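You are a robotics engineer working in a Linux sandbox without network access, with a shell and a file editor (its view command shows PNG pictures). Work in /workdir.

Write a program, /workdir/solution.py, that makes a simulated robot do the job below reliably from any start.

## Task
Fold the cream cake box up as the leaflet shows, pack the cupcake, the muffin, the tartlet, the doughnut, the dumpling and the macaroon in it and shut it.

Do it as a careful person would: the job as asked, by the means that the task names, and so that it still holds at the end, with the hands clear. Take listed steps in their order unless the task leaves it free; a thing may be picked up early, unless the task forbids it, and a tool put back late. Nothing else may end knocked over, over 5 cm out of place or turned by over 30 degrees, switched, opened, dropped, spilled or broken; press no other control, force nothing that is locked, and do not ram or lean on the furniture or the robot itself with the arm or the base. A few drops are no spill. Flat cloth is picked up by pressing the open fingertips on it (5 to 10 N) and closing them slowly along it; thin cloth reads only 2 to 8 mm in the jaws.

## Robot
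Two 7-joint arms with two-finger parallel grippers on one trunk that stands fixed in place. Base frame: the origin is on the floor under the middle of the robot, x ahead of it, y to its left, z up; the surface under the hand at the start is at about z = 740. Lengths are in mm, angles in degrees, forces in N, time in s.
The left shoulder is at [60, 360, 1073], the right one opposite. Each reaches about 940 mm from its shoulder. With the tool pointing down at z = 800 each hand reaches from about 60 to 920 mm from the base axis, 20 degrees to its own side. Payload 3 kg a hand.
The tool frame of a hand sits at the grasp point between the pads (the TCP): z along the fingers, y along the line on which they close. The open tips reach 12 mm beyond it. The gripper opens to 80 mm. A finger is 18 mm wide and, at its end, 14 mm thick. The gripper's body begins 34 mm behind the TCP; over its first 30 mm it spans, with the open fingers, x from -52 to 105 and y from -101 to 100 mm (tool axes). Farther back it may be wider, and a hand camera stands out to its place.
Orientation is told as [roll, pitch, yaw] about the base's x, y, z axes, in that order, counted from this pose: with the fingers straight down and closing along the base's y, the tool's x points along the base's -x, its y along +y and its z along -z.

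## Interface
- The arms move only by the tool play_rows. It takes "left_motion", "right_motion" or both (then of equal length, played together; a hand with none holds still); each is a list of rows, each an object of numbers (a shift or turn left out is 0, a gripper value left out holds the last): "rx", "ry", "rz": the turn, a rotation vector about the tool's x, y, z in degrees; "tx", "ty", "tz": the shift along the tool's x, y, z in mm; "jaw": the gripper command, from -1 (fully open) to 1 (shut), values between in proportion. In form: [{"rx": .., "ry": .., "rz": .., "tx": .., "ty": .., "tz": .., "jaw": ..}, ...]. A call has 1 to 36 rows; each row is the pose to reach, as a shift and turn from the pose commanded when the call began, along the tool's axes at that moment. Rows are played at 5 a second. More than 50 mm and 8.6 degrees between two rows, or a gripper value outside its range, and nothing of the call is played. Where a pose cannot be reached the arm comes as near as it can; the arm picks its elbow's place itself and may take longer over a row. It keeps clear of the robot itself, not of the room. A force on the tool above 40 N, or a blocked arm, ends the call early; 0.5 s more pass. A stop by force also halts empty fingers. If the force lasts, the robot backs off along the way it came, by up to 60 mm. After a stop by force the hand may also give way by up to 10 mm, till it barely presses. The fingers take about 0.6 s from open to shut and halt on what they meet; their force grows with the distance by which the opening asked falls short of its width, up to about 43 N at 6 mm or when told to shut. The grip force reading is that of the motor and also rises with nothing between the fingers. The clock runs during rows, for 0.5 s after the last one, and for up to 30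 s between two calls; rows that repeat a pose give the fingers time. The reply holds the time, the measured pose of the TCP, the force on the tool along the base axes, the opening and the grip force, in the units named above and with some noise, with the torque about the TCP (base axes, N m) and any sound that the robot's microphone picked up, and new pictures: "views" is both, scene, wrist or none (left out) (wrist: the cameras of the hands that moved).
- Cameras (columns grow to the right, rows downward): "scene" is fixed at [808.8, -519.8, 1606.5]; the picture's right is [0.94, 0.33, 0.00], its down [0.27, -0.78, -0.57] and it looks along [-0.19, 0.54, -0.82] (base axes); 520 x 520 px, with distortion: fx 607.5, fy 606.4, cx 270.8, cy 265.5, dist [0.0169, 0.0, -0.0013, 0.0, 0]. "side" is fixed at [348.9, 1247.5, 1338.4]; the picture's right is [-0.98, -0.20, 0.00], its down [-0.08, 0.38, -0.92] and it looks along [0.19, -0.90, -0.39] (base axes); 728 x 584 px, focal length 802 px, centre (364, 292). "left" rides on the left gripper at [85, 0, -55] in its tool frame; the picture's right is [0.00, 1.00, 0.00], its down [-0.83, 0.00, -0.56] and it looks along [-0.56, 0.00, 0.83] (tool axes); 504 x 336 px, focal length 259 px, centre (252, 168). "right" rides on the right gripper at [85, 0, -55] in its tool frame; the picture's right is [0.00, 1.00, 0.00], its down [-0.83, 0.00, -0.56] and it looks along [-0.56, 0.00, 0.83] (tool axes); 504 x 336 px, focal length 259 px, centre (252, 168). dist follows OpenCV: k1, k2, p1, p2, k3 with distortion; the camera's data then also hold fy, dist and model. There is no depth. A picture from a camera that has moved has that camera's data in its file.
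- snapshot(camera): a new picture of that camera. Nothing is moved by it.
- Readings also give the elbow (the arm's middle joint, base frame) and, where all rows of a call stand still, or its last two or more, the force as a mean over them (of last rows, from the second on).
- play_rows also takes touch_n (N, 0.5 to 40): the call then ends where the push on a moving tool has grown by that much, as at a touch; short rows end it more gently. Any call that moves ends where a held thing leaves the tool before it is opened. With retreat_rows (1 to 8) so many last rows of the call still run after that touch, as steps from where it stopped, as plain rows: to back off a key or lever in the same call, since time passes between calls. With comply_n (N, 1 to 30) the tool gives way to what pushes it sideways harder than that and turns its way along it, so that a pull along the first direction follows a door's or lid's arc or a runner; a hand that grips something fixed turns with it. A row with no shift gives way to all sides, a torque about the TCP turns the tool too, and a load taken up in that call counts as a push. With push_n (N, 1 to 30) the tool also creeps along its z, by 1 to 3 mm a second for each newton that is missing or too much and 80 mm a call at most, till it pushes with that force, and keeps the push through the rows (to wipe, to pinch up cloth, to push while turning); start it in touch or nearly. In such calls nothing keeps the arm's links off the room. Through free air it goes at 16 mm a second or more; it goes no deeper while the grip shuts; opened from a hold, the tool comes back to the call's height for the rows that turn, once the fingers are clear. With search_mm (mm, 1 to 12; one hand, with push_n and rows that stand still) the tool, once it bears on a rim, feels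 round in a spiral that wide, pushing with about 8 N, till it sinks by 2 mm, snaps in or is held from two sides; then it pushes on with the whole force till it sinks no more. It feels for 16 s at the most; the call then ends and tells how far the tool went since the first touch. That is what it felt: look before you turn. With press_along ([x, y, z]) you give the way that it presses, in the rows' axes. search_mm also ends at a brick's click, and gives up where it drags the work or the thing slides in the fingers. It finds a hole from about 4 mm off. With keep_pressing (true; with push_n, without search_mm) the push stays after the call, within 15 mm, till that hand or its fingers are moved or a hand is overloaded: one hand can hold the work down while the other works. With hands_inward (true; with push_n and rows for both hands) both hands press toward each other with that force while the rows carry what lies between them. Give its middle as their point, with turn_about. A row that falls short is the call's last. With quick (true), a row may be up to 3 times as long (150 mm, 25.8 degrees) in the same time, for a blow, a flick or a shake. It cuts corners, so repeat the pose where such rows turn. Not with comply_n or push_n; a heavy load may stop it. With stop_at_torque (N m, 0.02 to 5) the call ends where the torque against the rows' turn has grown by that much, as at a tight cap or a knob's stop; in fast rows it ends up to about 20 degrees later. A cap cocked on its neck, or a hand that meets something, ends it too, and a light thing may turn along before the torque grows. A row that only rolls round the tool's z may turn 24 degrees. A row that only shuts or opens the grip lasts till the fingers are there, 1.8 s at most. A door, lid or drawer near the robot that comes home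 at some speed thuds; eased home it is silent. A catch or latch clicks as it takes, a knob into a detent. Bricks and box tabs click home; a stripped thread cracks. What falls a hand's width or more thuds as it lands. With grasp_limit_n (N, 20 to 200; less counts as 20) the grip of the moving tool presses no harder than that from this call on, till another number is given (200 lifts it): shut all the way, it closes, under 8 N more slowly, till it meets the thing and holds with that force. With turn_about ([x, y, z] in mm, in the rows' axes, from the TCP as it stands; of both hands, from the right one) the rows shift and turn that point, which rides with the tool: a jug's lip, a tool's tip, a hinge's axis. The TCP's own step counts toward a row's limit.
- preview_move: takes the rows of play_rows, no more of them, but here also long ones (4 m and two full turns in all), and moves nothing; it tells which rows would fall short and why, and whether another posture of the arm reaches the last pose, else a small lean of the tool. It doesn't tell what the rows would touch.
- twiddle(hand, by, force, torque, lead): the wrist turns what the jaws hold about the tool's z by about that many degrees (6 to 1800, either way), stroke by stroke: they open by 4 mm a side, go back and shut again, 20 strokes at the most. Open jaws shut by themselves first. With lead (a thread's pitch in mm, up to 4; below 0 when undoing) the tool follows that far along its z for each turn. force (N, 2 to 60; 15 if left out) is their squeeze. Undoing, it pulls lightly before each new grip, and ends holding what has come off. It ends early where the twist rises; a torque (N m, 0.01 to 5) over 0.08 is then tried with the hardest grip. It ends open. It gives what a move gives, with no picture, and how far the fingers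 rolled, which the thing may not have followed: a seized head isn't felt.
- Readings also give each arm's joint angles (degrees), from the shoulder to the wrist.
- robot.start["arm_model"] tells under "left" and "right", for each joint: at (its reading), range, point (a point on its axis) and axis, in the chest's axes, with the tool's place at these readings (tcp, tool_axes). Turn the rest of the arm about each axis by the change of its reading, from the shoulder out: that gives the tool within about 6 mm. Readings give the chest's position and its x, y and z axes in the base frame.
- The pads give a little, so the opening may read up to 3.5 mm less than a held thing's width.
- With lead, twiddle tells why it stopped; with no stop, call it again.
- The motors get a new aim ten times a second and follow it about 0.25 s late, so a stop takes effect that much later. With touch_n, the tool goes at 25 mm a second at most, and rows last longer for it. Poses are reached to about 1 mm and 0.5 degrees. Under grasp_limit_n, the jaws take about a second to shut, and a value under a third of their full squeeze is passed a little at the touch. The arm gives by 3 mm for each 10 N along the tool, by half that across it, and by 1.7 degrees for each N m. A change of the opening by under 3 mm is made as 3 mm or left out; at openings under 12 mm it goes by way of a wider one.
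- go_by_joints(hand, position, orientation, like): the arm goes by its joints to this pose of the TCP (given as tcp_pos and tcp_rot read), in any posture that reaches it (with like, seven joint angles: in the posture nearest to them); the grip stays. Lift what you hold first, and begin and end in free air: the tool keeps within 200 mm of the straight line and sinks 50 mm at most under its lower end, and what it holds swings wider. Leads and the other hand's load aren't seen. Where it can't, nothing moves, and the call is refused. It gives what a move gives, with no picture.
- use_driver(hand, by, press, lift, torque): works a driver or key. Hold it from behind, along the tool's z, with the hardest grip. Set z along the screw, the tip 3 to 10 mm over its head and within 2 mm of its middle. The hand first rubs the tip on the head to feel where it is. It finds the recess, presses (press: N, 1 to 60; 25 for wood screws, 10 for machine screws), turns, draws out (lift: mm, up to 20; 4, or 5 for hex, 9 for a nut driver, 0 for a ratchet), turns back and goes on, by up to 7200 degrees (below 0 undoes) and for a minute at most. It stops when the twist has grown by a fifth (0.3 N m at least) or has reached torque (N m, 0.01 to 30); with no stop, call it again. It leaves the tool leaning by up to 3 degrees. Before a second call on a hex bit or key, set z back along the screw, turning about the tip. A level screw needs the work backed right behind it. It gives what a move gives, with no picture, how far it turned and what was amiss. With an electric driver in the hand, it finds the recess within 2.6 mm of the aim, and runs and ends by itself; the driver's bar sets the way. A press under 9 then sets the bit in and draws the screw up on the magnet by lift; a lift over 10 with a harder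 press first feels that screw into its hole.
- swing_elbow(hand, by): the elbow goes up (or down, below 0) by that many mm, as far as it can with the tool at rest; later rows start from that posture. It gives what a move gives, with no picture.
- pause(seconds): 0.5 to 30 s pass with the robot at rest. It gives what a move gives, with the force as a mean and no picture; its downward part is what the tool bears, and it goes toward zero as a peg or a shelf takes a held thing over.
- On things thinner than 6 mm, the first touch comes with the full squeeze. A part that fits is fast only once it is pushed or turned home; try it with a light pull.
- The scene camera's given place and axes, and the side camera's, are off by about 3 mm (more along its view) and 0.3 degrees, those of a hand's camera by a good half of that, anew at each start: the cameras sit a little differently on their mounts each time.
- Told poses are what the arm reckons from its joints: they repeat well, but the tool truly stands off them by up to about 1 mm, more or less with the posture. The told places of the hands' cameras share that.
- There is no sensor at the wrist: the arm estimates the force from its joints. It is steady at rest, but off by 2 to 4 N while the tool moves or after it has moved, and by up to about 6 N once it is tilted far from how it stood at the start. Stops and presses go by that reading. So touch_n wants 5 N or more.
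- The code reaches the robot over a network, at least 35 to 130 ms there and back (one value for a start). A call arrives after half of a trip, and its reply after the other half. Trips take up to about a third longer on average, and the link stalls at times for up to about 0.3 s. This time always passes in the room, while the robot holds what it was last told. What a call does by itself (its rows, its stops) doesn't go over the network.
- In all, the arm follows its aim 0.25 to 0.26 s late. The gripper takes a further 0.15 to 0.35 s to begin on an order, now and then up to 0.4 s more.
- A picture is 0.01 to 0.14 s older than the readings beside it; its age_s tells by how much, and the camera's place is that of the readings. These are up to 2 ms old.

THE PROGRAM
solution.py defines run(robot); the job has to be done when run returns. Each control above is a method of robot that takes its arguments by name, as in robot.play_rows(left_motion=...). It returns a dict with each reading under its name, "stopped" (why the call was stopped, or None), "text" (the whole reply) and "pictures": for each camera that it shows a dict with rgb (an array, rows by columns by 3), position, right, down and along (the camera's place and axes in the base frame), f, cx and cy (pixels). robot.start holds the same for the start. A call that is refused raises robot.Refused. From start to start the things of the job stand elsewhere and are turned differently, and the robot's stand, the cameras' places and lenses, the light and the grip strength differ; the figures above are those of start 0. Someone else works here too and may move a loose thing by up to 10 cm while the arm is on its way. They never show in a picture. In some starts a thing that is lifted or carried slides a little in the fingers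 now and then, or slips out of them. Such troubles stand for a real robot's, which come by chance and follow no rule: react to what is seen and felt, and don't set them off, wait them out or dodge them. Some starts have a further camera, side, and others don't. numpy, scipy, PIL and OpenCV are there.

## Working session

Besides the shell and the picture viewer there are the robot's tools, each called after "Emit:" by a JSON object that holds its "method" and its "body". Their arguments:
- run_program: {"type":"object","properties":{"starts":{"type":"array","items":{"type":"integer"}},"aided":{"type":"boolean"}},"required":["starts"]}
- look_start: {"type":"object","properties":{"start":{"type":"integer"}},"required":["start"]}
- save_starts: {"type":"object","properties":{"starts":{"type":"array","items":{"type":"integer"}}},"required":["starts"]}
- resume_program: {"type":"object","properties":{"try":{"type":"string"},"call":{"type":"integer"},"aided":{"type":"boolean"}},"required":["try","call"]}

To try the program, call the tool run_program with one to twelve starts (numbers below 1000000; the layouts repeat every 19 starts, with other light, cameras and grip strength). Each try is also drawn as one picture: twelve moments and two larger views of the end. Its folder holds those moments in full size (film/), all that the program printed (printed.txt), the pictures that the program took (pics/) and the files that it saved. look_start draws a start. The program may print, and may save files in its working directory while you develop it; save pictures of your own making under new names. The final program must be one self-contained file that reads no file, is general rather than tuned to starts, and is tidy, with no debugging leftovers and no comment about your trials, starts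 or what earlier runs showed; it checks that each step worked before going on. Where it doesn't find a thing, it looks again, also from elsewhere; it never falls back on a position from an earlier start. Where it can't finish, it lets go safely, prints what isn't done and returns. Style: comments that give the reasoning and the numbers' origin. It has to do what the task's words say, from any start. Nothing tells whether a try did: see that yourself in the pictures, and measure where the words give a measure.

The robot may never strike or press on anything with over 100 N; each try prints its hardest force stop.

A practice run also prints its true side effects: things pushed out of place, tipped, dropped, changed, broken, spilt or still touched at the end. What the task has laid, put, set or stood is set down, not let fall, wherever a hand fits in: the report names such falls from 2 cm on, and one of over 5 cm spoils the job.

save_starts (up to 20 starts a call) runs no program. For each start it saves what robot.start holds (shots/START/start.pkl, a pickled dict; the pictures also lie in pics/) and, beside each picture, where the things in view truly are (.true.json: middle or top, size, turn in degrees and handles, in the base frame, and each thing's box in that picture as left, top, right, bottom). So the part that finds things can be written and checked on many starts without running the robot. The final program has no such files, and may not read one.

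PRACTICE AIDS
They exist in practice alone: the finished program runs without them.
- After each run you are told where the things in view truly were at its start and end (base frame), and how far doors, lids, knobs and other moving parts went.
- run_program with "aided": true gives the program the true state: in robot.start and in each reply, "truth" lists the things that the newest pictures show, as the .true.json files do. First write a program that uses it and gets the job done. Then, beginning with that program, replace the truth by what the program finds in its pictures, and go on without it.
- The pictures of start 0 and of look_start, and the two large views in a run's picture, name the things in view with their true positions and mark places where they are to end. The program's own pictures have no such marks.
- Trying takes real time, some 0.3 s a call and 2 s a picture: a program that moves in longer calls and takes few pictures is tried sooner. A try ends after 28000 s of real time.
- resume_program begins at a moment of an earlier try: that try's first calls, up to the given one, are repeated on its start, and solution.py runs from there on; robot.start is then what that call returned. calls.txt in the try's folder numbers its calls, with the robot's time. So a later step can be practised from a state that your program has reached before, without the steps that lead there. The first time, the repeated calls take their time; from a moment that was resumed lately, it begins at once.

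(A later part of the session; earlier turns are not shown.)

```bash
cd /workdir && ls src dev && wc -l src/*.py
```

```text
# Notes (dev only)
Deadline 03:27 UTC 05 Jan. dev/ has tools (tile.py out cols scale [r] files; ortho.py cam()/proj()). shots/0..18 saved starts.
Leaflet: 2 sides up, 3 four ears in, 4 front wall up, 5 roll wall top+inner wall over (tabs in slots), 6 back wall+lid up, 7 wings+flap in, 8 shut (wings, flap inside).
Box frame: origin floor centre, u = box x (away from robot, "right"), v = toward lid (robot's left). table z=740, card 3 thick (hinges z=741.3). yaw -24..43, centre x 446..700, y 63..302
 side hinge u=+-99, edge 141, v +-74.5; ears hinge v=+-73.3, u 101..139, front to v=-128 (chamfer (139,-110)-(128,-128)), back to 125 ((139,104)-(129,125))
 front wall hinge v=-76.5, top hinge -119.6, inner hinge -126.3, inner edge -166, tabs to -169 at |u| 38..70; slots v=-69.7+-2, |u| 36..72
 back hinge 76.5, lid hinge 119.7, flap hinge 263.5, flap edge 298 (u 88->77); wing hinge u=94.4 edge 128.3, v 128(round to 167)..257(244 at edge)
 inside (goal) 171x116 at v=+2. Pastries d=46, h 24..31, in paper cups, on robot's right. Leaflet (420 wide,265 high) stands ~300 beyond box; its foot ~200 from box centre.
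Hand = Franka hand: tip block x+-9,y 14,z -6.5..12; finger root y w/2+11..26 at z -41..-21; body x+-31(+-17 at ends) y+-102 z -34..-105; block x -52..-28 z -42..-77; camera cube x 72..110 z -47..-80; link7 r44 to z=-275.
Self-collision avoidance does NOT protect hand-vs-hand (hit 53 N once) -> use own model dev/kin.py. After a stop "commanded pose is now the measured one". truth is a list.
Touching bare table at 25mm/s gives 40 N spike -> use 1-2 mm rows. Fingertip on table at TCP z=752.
Top view (dev/top.py): leaflet can be 45 mm from right side; pastries 10 mm from front tabs or beside right side (start 2); table edge 0-120 mm from left side.
When a row falls short (self-collision margin ~42 mm in my sphere model) commanded pose becomes the reached one.
Exp: closed finger x-face pushing edge 8N + lift => slips (only 3 deg). Blank creeps under one-point hold.
Right arm reach (vertical tool) ~800 from its shoulder (60,-360): often can't reach far/back part of box -> prefer ONE-hand methods.
dev:
a.png
b.png
c.png
crop.py
dry.py
dry2_old.py
e1.py
e2.py
e3.py
e4.py
e5.py
e6.py
e7.py
ed.py
exp.py
feas.py
harness.py
kin.py
lg.sh
lib.py
lib0.py
mk.py
mk.sh
mont.png
mont.py
ortho.py
over.py
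prev.pkl
src_ctx4
src_ctx6
src_diag
t.py
t1.py
t2.py
t3.py
t4.py
tile.py
top.py
x1.py
x10.py
x11.py
x12.py
x13.py
x14.py
x15.py
x16.py
x17.py
x18.py
x19.py
x2.py
x20.py
x21.py
x22.py
x23.py
x3.py
x4.py
x5.py
x6.py
x7.py
x8.py
x9.py
y1.py
y2.py

src:
a_head.py
b_box.py
c_arm.py
d_sight.py
e_plan.py
f_look.py
g_fold.py
j_job.py
   57 src/a_head.py
   91 src/b_box.py
  235 src/c_arm.py
  253 src/d_sight.py
  155 src/e_plan.py
  107 src/f_look.py
  372 src/g_fold.py
   48 src/j_job.py
 1318 total
```

```bash
cd /workdir && cat src/a_head.py src/b_box.py src/c_arm.py
```

```text
"""Fold the cake box, pack the six pastries and shut the lid."""
import heapq
import re
from collections import namedtuple
from functools import lru_cache
from itertools import islice, permutations, product

import cv2
import numpy as np
from scipy import ndimage
from scipy.spatial import KDTree
from scipy.spatial.transform import Rotation

HANDS = ('left', 'right')
OTHER = {'left': 'right', 'right': 'left'}
UP = np.array([0.0, 0.0, 1.0])
DOWNWARD = np.diag([-1.0, 1.0, -1.0])      # the tool's axes at roll, pitch and yaw 0
TABLE = 740.0

Pose = namedtuple('Pose', 'p R w')         # TCP, tool axes as columns, opening of the jaws


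class Setback(Exception):
    """A step has gone wrong; it can be tried again after a fresh look."""


class Unfinished(Exception):
    """A step has failed too often."""


def unit(v):
    v = np.asarray(v, float)
    return v / max(np.linalg.norm(v), 1e-12)


def cos_sin(degrees):
    return np.cos(np.radians(degrees)), np.sin(np.radians(degrees))


def bearing(v):
    return np.degrees(np.arctan2(v[1], v[0]))


def wrap(degrees):
    return (degrees + 180) % 360 - 180


def turn(axis, degrees):
    x, y, z = unit(axis)
    c, s = cos_sin(degrees)
    K = np.array([[0, -z, y], [z, 0, -x], [-y, x, 0]])
    return np.eye(3) + s * K + (1 - c) * K @ K


def shifted(pose, by):
    return pose._replace(p=pose.p + by)


# ---------------------------------------------------------------------------- the box
# Box frame: the origin is on the table under the middle of the floor, v points to the lid,
# u to the right side (away from the robot), z up. The cut is measured off the flat blank.
CARD = 2.8
Panel = namedtuple('Panel', 'parent hinge out length outline')


def make_panels():
    panels = {}

    def add(name, parent, hinge, out, length, outline):
        panels[name] = Panel(parent, np.r_[hinge, CARD / 2], np.r_[out, 0.0], length, np.array(outline, float))

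    def across(half):
        return half + [(-u, v) for u, v in reversed(half)]

    add('floor', None, (0, 0), (0, 1), 0, across([(99, -76.5), (99, 76.5)]))
    add('front wall', 'floor', (0, -76.5), (0, -1), 43.1, across([(99, -119.6), (99, -76.5)]))
    add('wall top', 'front wall', (0, -119.6), (0, -1), 6.7, across([(96, -126.3), (96, -119.6)]))
    add('inner wall', 'wall top', (0, -126.3), (0, -1), 41.3, across([(93.5, -167.6), (96, -126.3)]))
    add('back wall', 'floor', (0, 76.5), (0, 1), 43.2, across([(99, 76.5), (99, 119.7)]))
    add('lid', 'back wall', (0, 119.7), (0, 1), 143.8, across([(94.4, 119.7), (94.4, 263.5)]))
    add('lid flap', 'lid', (0, 263.5), (0, 1), 35.5, across([(89, 263.5), (77, 299)]))
    for side, s in (('left', -1), ('right', 1)):
        def mirror(outline):
            return [(s * u, v) for u, v in outline][::s]
        add(side + ' side', 'floor', (s * 99, 0), (s, 0), 43,
            mirror([(99, -74.5), (142, -74.5), (142, 74.5), (99, 74.5)]))
        add(side + ' front ear', side + ' side', (s * 120, -73.3), (0, -1), 56.1,
            mirror([(101, -73.3), (101, -129.4), (129, -129.4), (140, -110), (140, -73.3)]))
        add(side + ' back ear', side + ' side', (s * 120, 73.3), (0, 1), 51.7,
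            mirror([(101, 73.3), (140, 73.3), (140, 104), (129.5, 125), (101, 125)]))
        add(side + ' lid wing', 'lid', (s * 94.4, 205), (s, 0), 35.4,
            mirror([(94.4, 126), (108, 131.5), (121, 146), (129.8, 167), (129.8, 244), (94.4, 257)]))
    return panels


PANELS = make_panels()
TABS = [np.array([(38, -167.6), (40, -170.7), (68, -170.7), (70, -167.6)]) * [s, 1] for s in (-1, 1)]    # on the inner wall


def along_outline(outline, spacing):
    """Points at about that spacing round a closed outline."""
    return np.vstack([np.linspace(a, b, int(np.linalg.norm(b - a) / spacing) + 1, endpoint=False)
                      for a, b in zip(outline, np.roll(outline, -1, 0))])


class Box:
    """Where the box lies and how far each crease is folded."""

    def __init__(self, x, y, yaw, angles=None):
        self.origin = np.array([x, y, TABLE])
        self.yaw = yaw
        self.axes = turn(UP, yaw)
        self.angles = dict(angles or dict.fromkeys(PANELS, 0.0))

    def bent(self, angles):
        return Box(*self.origin[:2], self.yaw, {**self.angles, **angles})

    def point(self, u, v, z=0.0):
        return self.origin + self.axes @ [u, v, z]

    def heading(self, degrees):
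        return self.axes @ [*cos_sin(degrees), 0]

    def local(self, p):
        return (p - self.origin) @ self.axes

    def frame(self, name):
        """Turn and shift that take a panel from the flat blank to the base frame."""
        panel = PANELS[name]
        if panel.parent is None:
            return self.axes, self.origin
        R, t = self.frame(panel.parent)
        fold = turn([panel.out[1], -panel.out[0], 0], self.angles[name])
        return R @ fold, t + R @ (panel.hinge - fold @ panel.hinge)

    def crease(self, name):
        """A crease's middle, the way in which its panel points when flat, and the way in which it folds."""
        panel = PANELS[name]
        R, t = self.frame(panel.parent)
        return R @ panel.hinge + t, R @ panel.out, R[:, 2]

    def place(self, name, flat, z=CARD / 2):
        R, t = self.frame(name)
        return np.c_[flat, np.full(len(flat), z)] @ R.T + t

    def rim(self, spacing=10):
        return np.vstack([self.place(name, along_outline(panel.outline, spacing)) for name, panel in PANELS.items()])


# ---------------------------------------------------------------------------- hands and arms
TIP = 12.0             # the fingertips' end along the tool's z
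HALF_FINGER = 8.75     # half a finger's width
FINGER = 14.0          # a fingertip's thickness
# The hand as boxes (x, y and z from-to in tool axes): body, plug, camera with its arm, wrist.
BODY = [(-31, 31, -45, 45, -105, -34), (-26, 26, -80, 80, -105, -34), (-20, 20, -102, 102, -110, -34),
        (-52, -28, -22, 22, -77, -42), (72, 110, -16, 16, -80, -47), (30, 75, -7, 7, -95, -65),
        (-44, 44, -44, 44, -230, -105), (-45, 0, 40, 80, -150, -105), (-12, 12, -84, -44, -126, -105)]
# The whole arm as spheres: on the hand (x, y, z, radius), on the forearm, which bulges to one
# side (back from the wrist, sideways, radius), and two at the elbow.
HAND_BALLS = np.array([(0, y, -72, 42) for y in (-72, -25, 25, 72)] + [(90, 0, -63, 28), (0, -45, -10, 28), (0, 45, -10, 28)]
                      + [(0, 0, z, 47) for z in (-140, -175, -210, -245)])
FOREARM_BALLS = np.array([(0, -9, 52), (0, 35, 52), (0, 82, 50), (50, 95, 34), (95, 88, 32), (140, 80, 32),
                          (180, 50, 44), (220, 0, 56), (275, 0, 56), (330, 0, 56)])
RADII = np.r_[HAND_BALLS[:, 3], FOREARM_BALLS[:, 2], 62, 62]


def hand_boxes(opening, fingers=True):
    """Middles and half sizes of the boxes that make up a hand."""
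    boxes = list(BODY)
    for a, b, top, end in ((0, FINGER, -7, TIP), (5, 22, -21, -7), (11, 26, -41, -21)) if fingers else ():
        a, b = a + opening / 2, b + opening / 2
        boxes += [(-9, 9, a, b, top, end), (-9, 9, -b, -a, top, end)]
    boxes = np.array(boxes, float).reshape(-1, 3, 2)
    return boxes.mean(2), np.diff(boxes)[..., 0] / 2


@lru_cache(None)
def hand_skin(opening):
    points = []
    for middle, half in zip(*hand_boxes(opening)):
        grid = np.stack(np.meshgrid(*[np.linspace(-1, 1, int(h / 9) + 2) for h in half]), -1).reshape(-1, 3)
        points.append(middle + grid[(abs(grid) == 1).any(1)] * half)
    return np.vstack(points)


def hand_points(pose):
    return hand_skin(round(pose.w)) @ pose.R.T + pose.p


def hand_gap(pose, points, fingers=True):
    """Least distance from a hand to some points; 60 stands for anything more."""
    local = (points - pose.p) @ pose.R
    local = local[(abs(local - [30, 0, -110]) < [142, 162, 182]).all(1)]
    if not len(local):
        return 60.0
    middle, half = hand_boxes(pose.w, fingers)
    d = abs(local[:, None] - middle) - half
    return min(60.0, (np.linalg.norm(np.maximum(d, 0), axis=2) + np.minimum(d.max(2), 0)).min())


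def lean_and_yaw(R):
    """An orientation as a yaw followed by a lean (a level rotation vector)."""
    axis = np.array([R[1, 2], -R[0, 2], 0])
    lean = unit(axis) * np.arctan2(np.linalg.norm(axis), -R[2, 2])
    return lean, bearing((R[1, 1] - R[0, 0], -R[1, 0] - R[0, 1]))


class Arm:
    """One arm's kinematics after robot.start['arm_model'], for many poses at once."""

    def __init__(self, start, hand):
        model = start['arm_model'][hand]
        axes, origin = np.array(start['chest axes']).T, np.array(start['chest position'])
        self.at, self.range = np.radians(model['at']), np.radians(model['range'])
        self.points = np.array(model['point']) @ axes.T + origin
        self.axes = np.array([unit(axes @ a) for a in model['axis']])
        self.tool = Pose(axes @ model['tcp'] + origin, axes @ np.array(model['tool_axes']).T, 80)
        self.shoulder = self.points[0]

    def forward(self, q):
        R, t = np.tile(np.eye(3), (len(q), 1, 1)), np.zeros((len(q), 3))
        points, axes = [], []
        for i, (point, axis) in enumerate(zip(self.points, self.axes)):
            points.append(R @ point + t)
            axes.append(R @ axis)
            R = R @ Rotation.from_rotvec(np.outer(q[:, i] - self.at[i], axis)).as_matrix()
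            t = points[-1] - R @ point
        return R @ self.tool.p + t, R @ self.tool.R, np.stack(points, 1), np.stack(axes, 1)

    def easy_yaw(self, p):
        """The yaw at which the last joint stands in the middle of its range."""
        return bearing(p - self.shoulder) + np.sign(self.axes[6, 2]) * np.degrees(self.range[6].mean())

    def twist(self, pose):
        return wrap(lean_and_yaw(pose.R)[1] - self.easy_yaw(pose.p))

    def yaw(self, pose):
        """A pose's yaw, counted the way round that the last joint can go."""
        return self.easy_yaw(pose.p) + self.twist(pose)

    def carried(self, pose, p):
        """The pose taken to another place without turning the last joint."""
        return Pose(p, turn(UP, bearing(p - self.shoulder) - bearing(pose.p - self.shoulder)) @ pose.R, pose.w)

    def solve(self, poses, joints):
        """For each pose: whether it is in reach with 4 degrees to spare, and the arm's spheres there."""
        p, R = np.array([pose.p for pose in poses]), np.array([pose.R for pose in poses])
        q = np.tile(np.radians(joints), (len(p), 1))
        tcp, tool, _, _ = self.forward(q[:1])
        now = Pose(tcp[0], tool[0], 0)
        swing = np.radians(bearing((p - self.shoulder).T) - bearing(now.p - self.shoulder))
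        q[:, 0] += np.sign(self.axes[0, 2]) * swing
        q[:, 6] += np.sign(self.axes[6, 2]) * (np.radians(np.array([self.yaw(x) for x in poses]) - self.yaw(now)) - swing)
        low, high = (self.range + np.radians([4, -4])).T
        low[3] = np.radians(36)            # the arm is stretched out at 27 degrees
        for _ in range(30):
            tcp, tool, points, axes = self.forward(q)
            error = np.c_[(p - tcp) / 300, Rotation.from_matrix(R @ tool.transpose(0, 2, 1)).as_rotvec()]
            size = np.linalg.norm(error, axis=1)
            J = np.concatenate([np.cross(axes, tcp[:, None] - points) / 300, axes], 2)
            error *= np.minimum(1, 0.3 / (size + 1e-9))[:, None]
            step = J @ np.linalg.solve(J.transpose(0, 2, 1) @ J + 2e-3 * np.eye(6), error[..., None])
            q = np.clip(q + step[..., 0], low, high)
        wrist, elbow = points[:, 5], points[:, 3]
        back = axes[:, 4] * np.sign((axes[:, 4] * (elbow - wrist)).sum(1))[:, None]
        spheres = ([tcp + tool @ ball[:3] for ball in HAND_BALLS]
                   + [wrist + a * back - b * axes[:, 5] for a, b, _ in FOREARM_BALLS]
                   + [elbow + k * axes[:, 3] for k in (-50, 50)])
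        return size < 0.003, np.stack(spheres, 1)

    def give(self, p, force):
        """How far past its true place the tool must be aimed to exert this force (mm per N, as felt)."""
        R = turn(UP, bearing(p - self.shoulder))
        return R @ np.array([[0.3, 0, 0.17], [0, 0.55, 0], [0.17, 0, 0.5]]) @ R.T @ force


def arm_gap(a, b):
    """Least distance between two arms' spheres; leading axes are kept."""
    d = np.linalg.norm(a[..., :, None, :] - b[..., None, :, :], axis=-1)
    d[..., :9, :9] = np.inf                # hand against hand is left to the finer boxes
    return (d - RADII[:, None] - RADII).min((-1, -2))


def told(base, poses):
    """Poses as the robot wants them: shifts and turns from a base pose, in its axes."""
    rows, last = [], np.zeros(3)
    for pose in poses:
        spin = Rotation.from_matrix(base.R.T @ pose.R).as_rotvec(degrees=True)
        last = min((spin, spin - 360 * unit(spin)), key=lambda r: np.linalg.norm(r - last))
        values = np.r_[(pose.p - base.p) @ base.R, last, np.clip(1 - pose.w / 40, -1, 1)]
        rows.append(dict(zip(('tx', 'ty', 'tz', 'rx', 'ry', 'rz', 'jaw'), values.tolist())))
    return rows


class Motion:
    """Plays poses given in the base frame and keeps track of what is commanded."""

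    def __init__(self, robot):
        self.robot = robot
        self.reply = robot.start
        self.clicks = 0
        self.arms = {hand: Arm(robot.start, hand) for hand in HANDS}
        self.aim = {hand: self.pose(hand) for hand in HANDS}

    def pose(self, hand):
        R = Rotation.from_euler('xyz', self.reply[hand + '_tcp_rot'], degrees=True).as_matrix() @ DOWNWARD
        return Pose(np.array(self.reply[hand + '_tcp_pos'], float), R, self.reply[hand + '_grip_width'])

    def force(self, hand):
        return np.array(self.reply[hand + '_wrist_force'], float)

    def solve(self, hand, poses):
        return self.arms[hand].solve(poses, self.reply[hand + '_joint angles'])

    def rows(self, hand, way, step=45, start=None, degrees=7):
        """Cuts a way into rows of at most so many mm and degrees."""
        arm, rows, a = self.arms[hand], [], start or self.aim[hand]
        for b in way:
            leans = np.array([lean_and_yaw(x.R)[0] for x in (a, b)])
            yaws = np.array([arm.yaw(a), arm.yaw(b)])
            angle = np.hypot(np.degrees(np.linalg.norm(leans[1] - leans[0])), yaws[1] - yaws[0])
            n = int(np.ceil(max(np.linalg.norm(b.p - a.p) / step, angle / degrees, 1) - 1e-6))
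            for k in np.arange(1, n + 1) / n:
                mix = np.array([1 - k, k])
                R = Rotation.from_rotvec(mix @ leans).as_matrix() @ turn(UP, mix @ yaws) @ DOWNWARD
                rows.append(Pose(a.p + k * (b.p - a.p), R, b.w))
            a = b
        return rows

    def braked(self, hand, rows):
        """Adds rows so that the fingertips slow down to 10 mm/s as they near the table: a blow grows with speed."""
        eased = [self.aim[hand]]
        for pose in rows:
            while True:
                high, low = (hand_points(x)[:, 2].min() - TABLE for x in (eased[-1], pose))
                parts = (high - low) / max(2.05, (high - 6) / 2.5)
                if parts <= 1:
                    break
                eased.append(Pose(eased[-1].p + (pose.p - eased[-1].p) / (parts + 0.05), pose.R, pose.w))
            eased.append(pose)
        return eased[1:]

    def play(self, ways, step=45):
        """Takes one hand or both along their ways. A stop, or a row that falls short, is a setback."""
        rows = {hand: self.braked(hand, self.rows(hand, way, step)) for hand, way in ways.items()}
        count, first = max(map(len, rows.values())), 0
        rows = {hand: poses + [poses[-1]] * (count - len(poses)) for hand, poses in rows.items()}
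        while first < count:
            motion = {hand + '_motion': told(self.aim[hand], poses[first:first + 36]) for hand, poses in rows.items()}
            reply = self.robot.play_rows(**motion)
            ended = re.search(r'stopped in row (\d+)', reply['text'])
            first = min(count, first + (max(1, int(ended[1])) if ended else 36))
            self.aim.update({hand: poses[first - 1] for hand, poses in rows.items()})
            self.take(reply, rows)

    def rehearse(self, legs):
        """Asks the robot whether its arms could make these moves, one after the other."""
        states = [dict(self.aim)]
        for hand, way in legs:
            states += [{**states[-1], hand: pose} for pose in self.rows(hand, way, 500, states[-1][hand], 80)]
        motion = {hand + '_motion': told(self.aim[hand], [state[hand] for state in states[1:37]]) for hand in HANDS}
        try:
            return 'short' not in self.robot.preview_move(**motion)['text']
        except self.robot.Refused:
            return False

    def take(self, reply, moved=()):
        self.reply = reply
        self.clicks += reply['text'].count('click')
        trouble = reply['stopped'] or ('a pose was out of reach' if 'out of reach' in reply['text'] else '')
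        if trouble:
            # The robot now holds the poses that it got to; an overload lets both hands go slack.
            for hand in HANDS if 'limit' in trouble else moved:
                self.aim[hand] = self.pose(hand)._replace(w=self.aim[hand].w)
            # A light grip is often taken for a lost one; the pictures tell whether it is.
            if 'left the tool' not in trouble:
                raise Setback(trouble)

    def move(self, hand, way, step=45):
        self.play({hand: way}, step)

    def wait(self, seconds):
        self.take(self.robot.pause(seconds=seconds))
```

```bash
cd /workdir && cat src/d_sight.py
```

```text
# ---------------------------------------------------------------------------- seeing
# Everything is found by its silhouette against the green table. A shape is a list of convex
# parts, each given by its corners; a placing is x, y and yaw.
PASTRIES = 6
CUP = 23.0             # radius of the pastries' paper cups at their rim
CUP_HEIGHT = 22.0
# How far a camera may sit from where it is said to: mm and degrees, in its own axes.
MOUNT_SPREAD = {True: [1.7, 1.7, 2.5, 0.17, 0.17, 0.17], False: [3, 3, 6, 0.3, 0.3, 0.3]}


def circle(radius, z, count=24):
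    c, s = cos_sin(np.arange(count) * 360 / count)
    return np.c_[radius * c, radius * s, np.full(count, z)]


def placed(points, x, y, yaw=0.0):
    return points @ turn(UP, yaw).T + [x, y, TABLE]


def grid(*axes):
    return np.stack(np.meshgrid(*axes, indexing='ij'), -1).reshape(-1, len(axes)).astype(float)


def board(rise, across):
    """Points on the leaflet, which leans back from the middle of its foot."""
    rise, across = grid(rise, across).T
    return np.c_[rise * 153, across * 212.5, rise * 265]


def box_shape(box):
    parts = [(name, panel.outline) for name, panel in PANELS.items()] + [('inner wall', tab) for tab in TABS]
    return [box.place(name, np.vstack([outline, outline]), np.repeat([0, CARD], len(outline))) for name, outline in parts]


def pastry_shape(x, y):
    return [placed(np.vstack([circle(17.5, 0), circle(CUP, CUP_HEIGHT), circle(12, 27)]), x, y)]


class View:
    """A picture with its camera, and which of its pixels show the table."""

    def __init__(self, name, picture, mount):
        self.name, self.picture, self.mount = name, picture, mount
        self.axes = np.array([picture[k] for k in ('right', 'down', 'along')], float)
        self.rgb = cv2.GaussianBlur(np.asarray(picture['rgb'], np.float32), (0, 0), 0.7) + 2
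        red, green, blue = np.moveaxis(self.rgb, 2, 0)
        # Each camera has its own colour cast, so the table's tint is taken from the picture. On the
        # log scale of green over red, white things lie 0.25 below it and the table's shadows 0.08.
        tint, warmth = np.log(green / red), np.log(green / blue)
        likely = (tint + warmth > 0.36) & (tint > 0.05) & (green > 25)
        usual = [np.median(x[likely]) if likely.mean() > 0.02 else 0.2 for x in (tint, warmth)]
        table = (tint > usual[0] - 0.12) & (abs(warmth - usual[1]) < 0.35) & (green > 18)
        self.table = cv2.medianBlur(table.astype(np.uint8), 3).astype(np.float32)
        # About 0 on card in any light, and linear in a blend of colours, so blur doesn't shift its steps.
        self.greenness = green - np.exp(usual[0] - 0.28) * red

    def project(self, points, mount=None):
        """Pixels of points in the base frame; those behind the lens get NaN."""
        mount = self.mount if mount is None else mount
        d = ((points - self.picture['position']) @ self.axes.T - mount[:3]) @ turn(mount[3:], np.linalg.norm(mount[3:]))
        depth = np.where(d[..., 2] > 15, d[..., 2], np.nan)
        x, y = d[..., 0] / depth, d[..., 1] / depth
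        if self.picture.get('dist') is not None:
            k1, k2, p1, p2, k3 = self.picture['dist']
            r = np.minimum(x * x + y * y, 1)
            grow = 1 + r * (k1 + r * (k2 + r * k3)) + 2 * (p1 * y + p2 * x)
            x, y = x * grow + p2 * r, y * grow + p1 * r
        f = self.picture['f']
        return np.stack([f * x + self.picture['cx'], (self.picture.get('fy') or f) * y + self.picture['cy']], -1) - 0.5

    def read(self, image, pixels, outside=np.nan):
        rows, columns = np.nan_to_num([pixels[..., 1], pixels[..., 0]], nan=-9)
        return ndimage.map_coordinates(image, [rows, columns], order=1, cval=outside)

    def silhouette(self, pixels, sizes):
        """Points round a shape, as mixes of two corners each, and the outward directions there."""
        cover, edges = np.zeros(self.table.shape, np.float32), [np.zeros((0, 2), int)]
        for part in np.split(np.arange(len(pixels)), np.cumsum(sizes)[:-1]):
            if np.isfinite(pixels[part]).all():
                hull = part[cv2.convexHull(pixels[part].astype(np.float32), returnPoints=False).ravel()]
                cv2.fillConvexPoly(cover, np.round(8 * pixels[hull]).astype(np.int32), 1, shift=3)
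                edges.append(np.c_[hull, np.roll(hull, -1)])
        edges = np.vstack(edges)
        along = pixels[edges[:, 1]] - pixels[edges[:, 0]]
        lengths = np.linalg.norm(along, axis=1)
        ends = np.cumsum(lengths)
        way = np.arange(1, lengths.sum(), 3.0)
        i = np.searchsorted(ends, way)
        mix = np.zeros((len(i), len(pixels)))
        share = (ends[i] - way) / lengths[i]
        mix[np.arange(len(i))[:, None], edges[i]] = np.c_[share, 1 - share]
        outward = along[i, ::-1] * [1, -1] / lengths[i, None]
        free = self.read(cover, mix @ pixels + 2.5 * outward) < 0.1
        return mix[free], outward[free]

    def edges(self, points, outward, reach):
        """How far from each point a thing gives way to the table; NaN if it doesn't within that reach."""
        steps = np.arange(-reach - 2, reach + 2.1, 0.5)
        table = self.read(self.table, points[:, None] + steps[:, None] * outward[:, None])
        found = (table[:, :-8] < 0.3) & (table[:, 3:-5] < 0.5) & (table[:, 4:-4] >= 0.5) & (table[:, 8:] > 0.7)
        nearest = steps[4:-4][np.argmin(np.where(found, abs(steps[4:-4]), 99), axis=1)]
        steps = nearest[:, None] + np.arange(-2.5, 2, 0.5)
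        slope = np.diff(self.read(self.greenness, points[:, None] + steps[..., None] * outward[:, None]))
        weight = np.maximum(slope, 0.01) ** 2
        return np.where(found.any(1), (weight * (steps[:, 1:] - 0.25)).sum(1) / weight.sum(1), np.nan)

    def verdict(self, shape, reach=2):
        """At how many points of a shape's silhouette there is an edge, and at how many there is bare table."""
        pixels = self.project(np.vstack(shape))
        mix, outward = self.silhouette(pixels, [len(part) for part in shape])
        near = np.nan_to_num(1 - (self.edges(mix @ pixels, outward, reach) / (reach + 1)) ** 2)
        return np.array([near.sum(), (self.read(self.table, mix @ pixels - reach * outward) > 0.5).sum()])


def agreement(views, shape, reach=2):
    return sum(view.verdict(shape, reach) for view in views) @ [1, -1]


def borne_out(views, shape):
    edges, bare = sum(view.verdict(shape, 3) for view in views)
    return bare < 0.15 * edges


def fit(views, shape_of, start, spread, reaches=(10, 7, 4, 3, 3), mounts=False):
    """Adjusts the numbers that make a shape, each known to about `spread`, till its silhouette lies on the
    pictures' edges. With `mounts` the cameras' seats are adjusted too."""
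    cameras = {view.name: view.mount for view in views} if mounts else {}
    count = len(start)
    spread = np.concatenate([spread] + [MOUNT_SPREAD[name in HANDS] for name in cameras])
    x = np.concatenate([start, *cameras.values()])
    start = np.r_[start, np.zeros(6 * len(cameras))]
    sizes = [len(part) for part in shape_of(x[:count])]

    def pixels_of(x):
        corners, seats = np.vstack(shape_of(x[:count])), dict(zip(cameras, x[count:].reshape(-1, 6)))
        return np.array([view.project(corners, seats.get(view.name)) for view in views])

    for reach in reaches:
        pixels = pixels_of(x)
        slopes = np.nan_to_num(np.stack([pixels_of(x + 0.01 * step) - pixels for step in np.eye(len(x))], -1) / 0.01)
        A, b = [np.diag(1 / spread)], [(start - x) / spread]
        for view, corners, slope in zip(views, pixels, slopes):
            mix, outward = view.silhouette(corners, sizes)
            off = view.edges(mix @ np.nan_to_num(corners), outward, reach)
            # Neighbouring points err alike, so each counts little; far ones may be some other thing's edge.
            weight = np.nan_to_num(0.7 / np.sqrt(1 + (3 * off / reach) ** 2))
            A.append(np.einsum('nk,nkp->np', outward, np.tensordot(mix, slope, 1)) * weight[:, None])
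            b.append(np.nan_to_num(off) * weight)
        x = x + np.linalg.lstsq(np.vstack(A), np.concatenate(b), rcond=None)[0]
    for mount, seat in zip(cameras.values(), x[count:].reshape(-1, 6)):
        mount[:] = seat
    return x[:count]


def search(views, inside, outside, around, span, strictness=1):
    """The placing near `around` that puts the inside points off the table's green and the outside ones on it."""
    points = np.vstack([inside, outside])
    sign = np.r_[np.full(len(inside), -strictness / len(inside)), np.full(len(outside), 1 / len(outside))]
    step = np.array([20.0, 20.0, 8.0])
    for _ in range(3):
        xs, ys, yaws = (middle + s * np.arange(-np.ceil(w / s), np.ceil(w / s) + 1) for middle, w, s in zip(around, span, step))
        shifts = grid(xs, ys, [0])[:, None]
        scores = sum(np.array([view.read(soft, view.project(placed(points, 0, 0, yaw) + shifts), 0) @ sign for yaw in yaws])
                     for view in views for soft in [cv2.GaussianBlur(view.table, (0, 0), step[0] / 5)])
        k, i = np.unravel_index(np.argmax(scores), scores.shape)
        around, span, step = np.r_[shifts[i, 0, :2], yaws[k]], 1.5 * step, step / 2.5
    return around


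def search_box(views, box, span):
    home = Box(0, 0, 0, box.angles)
    inside, outside, footprint = [], [], []
    for name, panel in PANELS.items():
        rim = along_outline(panel.outline, 40)
        outward = np.sign(rim - panel.outline.mean(0))
        inside.append(home.place(name, rim - 5 * outward))
        outside.append(home.place(name, rim + 9 * outward))
        footprint.append(home.place(name, panel.outline)[:, :2].astype(np.float32))
    outside = [p for p in np.vstack(outside) if all(cv2.pointPolygonTest(f, tuple(p[:2]), True) < -4 for f in footprint)]
    placing = search(views, np.vstack(inside) - home.origin, outside - home.origin, [*box.origin[:2], box.yaw], span)
    return Box(*placing, box.angles)


def fit_box(views, box, creases=(), **options):
    def box_of(x):
        return Box(*x[:3], {**box.angles, **dict(zip(creases, x[3:]))})

    start = np.r_[box.origin[:2], box.yaw, [box.angles[name] for name in creases]]
    return box_of(fit(views, lambda x: box_shape(box_of(x)), start, np.r_[6, 6, 3, [10] * len(creases)], **options))


def ear_angle(views, box, name):
    """A folded ear has card behind it, but its cut edge shows as a thin dark line."""
    outline = PANELS[name].outline
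    rim = along_outline(outline, 3)
    rim = rim[(abs(rim[:, 0]) > abs(outline[:, 0]).min() + 4) & (abs(rim[:, 1]) > abs(outline[:, 1]).min() + 12)]
    angles = np.arange(0, 160, 1.5)
    points = np.array([box.bent({name: angle}).place(name, rim) for angle in angles])
    score = 0
    for view in views:
        light = np.log(view.rgb[..., 1])
        lines = cv2.morphologyEx(light, cv2.MORPH_BLACKHAT, np.ones((5, 5), np.uint8))
        score = score + np.minimum(view.read(lines, view.project(points), 0), 0.15).mean(1)
    return angles[np.argmax(ndimage.gaussian_filter1d(score, 1.5))]


def find_leaflet(views, box):
    face = board(np.linspace(0.04, 0.96, 5), np.linspace(-0.95, 0.95, 9))
    around = np.vstack([grid([-10], np.linspace(-200, 200, 12), [0]), grid([0, 30, 60], [-222, 222], [0])])
    placing = search(views, face, around, [*box.origin[:2] + [250, 0], 0], (200, 400, 48), 4)
    return fit(views, lambda x: [placed(board([0, 1], [-1, 1]), *x)], placing, [10, 10, 4])


def plan_view(view, z):
    """Where a picture shows table, drawn as a plan at that height, on the points of PLAN."""
    return view.read(view.table, view.project(PLAN + UP * (TABLE + z)), 0)


PLAN_STEP = 4
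PLAN = grid(np.arange(150, 1150, PLAN_STEP), np.arange(-700, 900, PLAN_STEP), [0]).reshape(250, 400, 3)


def find_table(views):
    """The outline of the table top, as far as it is seen."""
    seen = np.max([ndimage.binary_opening(plan_view(view, 0) > 0.5, iterations=4) for view in views], 0)
    labels = ndimage.label(ndimage.binary_dilation(seen, iterations=8))[0] * seen
    top = PLAN[labels == 1 + np.argmax(np.bincount(labels.ravel(), minlength=2)[1:])]
    return cv2.convexHull(top[:, :2].astype(np.float32))[:, 0]


def find_pastries(views, taken, known):
    """Round things of a cup's size with table all round them, the surest first, away from the points `taken`
    by other things. Those `known` from before stay on the list unless a camera sees that they are gone."""
    radius = np.hypot(*(np.mgrid[-8:9, -8:9] * PLAN_STEP))
    disc, ring = (mask / mask.sum() for mask in (radius <= CUP - 5, (radius >= CUP + 3) & (radius <= CUP + 9)))
    votes = []
    for view in views:
        # A camera that sees bare table there speaks against it; one whose sight is barred says nothing.
        table = plan_view(view, CUP_HEIGHT)
        votes.append(np.maximum(cv2.filter2D(table, -1, ring) - 0.25, 0) - 3 * cv2.filter2D(table, -1, disc))
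    votes += [0.55 * np.exp(-(np.linalg.norm(PLAN[..., :2] - p, axis=2) / 10) ** 2) for p in known]
    score, found = np.sum(votes, 0), []
    while score.max() > 0.4 and len(found) < PASTRIES:
        p = PLAN[np.unravel_index(np.argmax(score), score.shape)]
        if np.linalg.norm((taken - p)[:, :2], axis=1).min() > CUP - 5:
            found.append(p[:2])
        score[np.linalg.norm(PLAN - p, axis=2) < 1.7 * CUP] = 0
    return found


def find_boxed(views, box):
    return []
```

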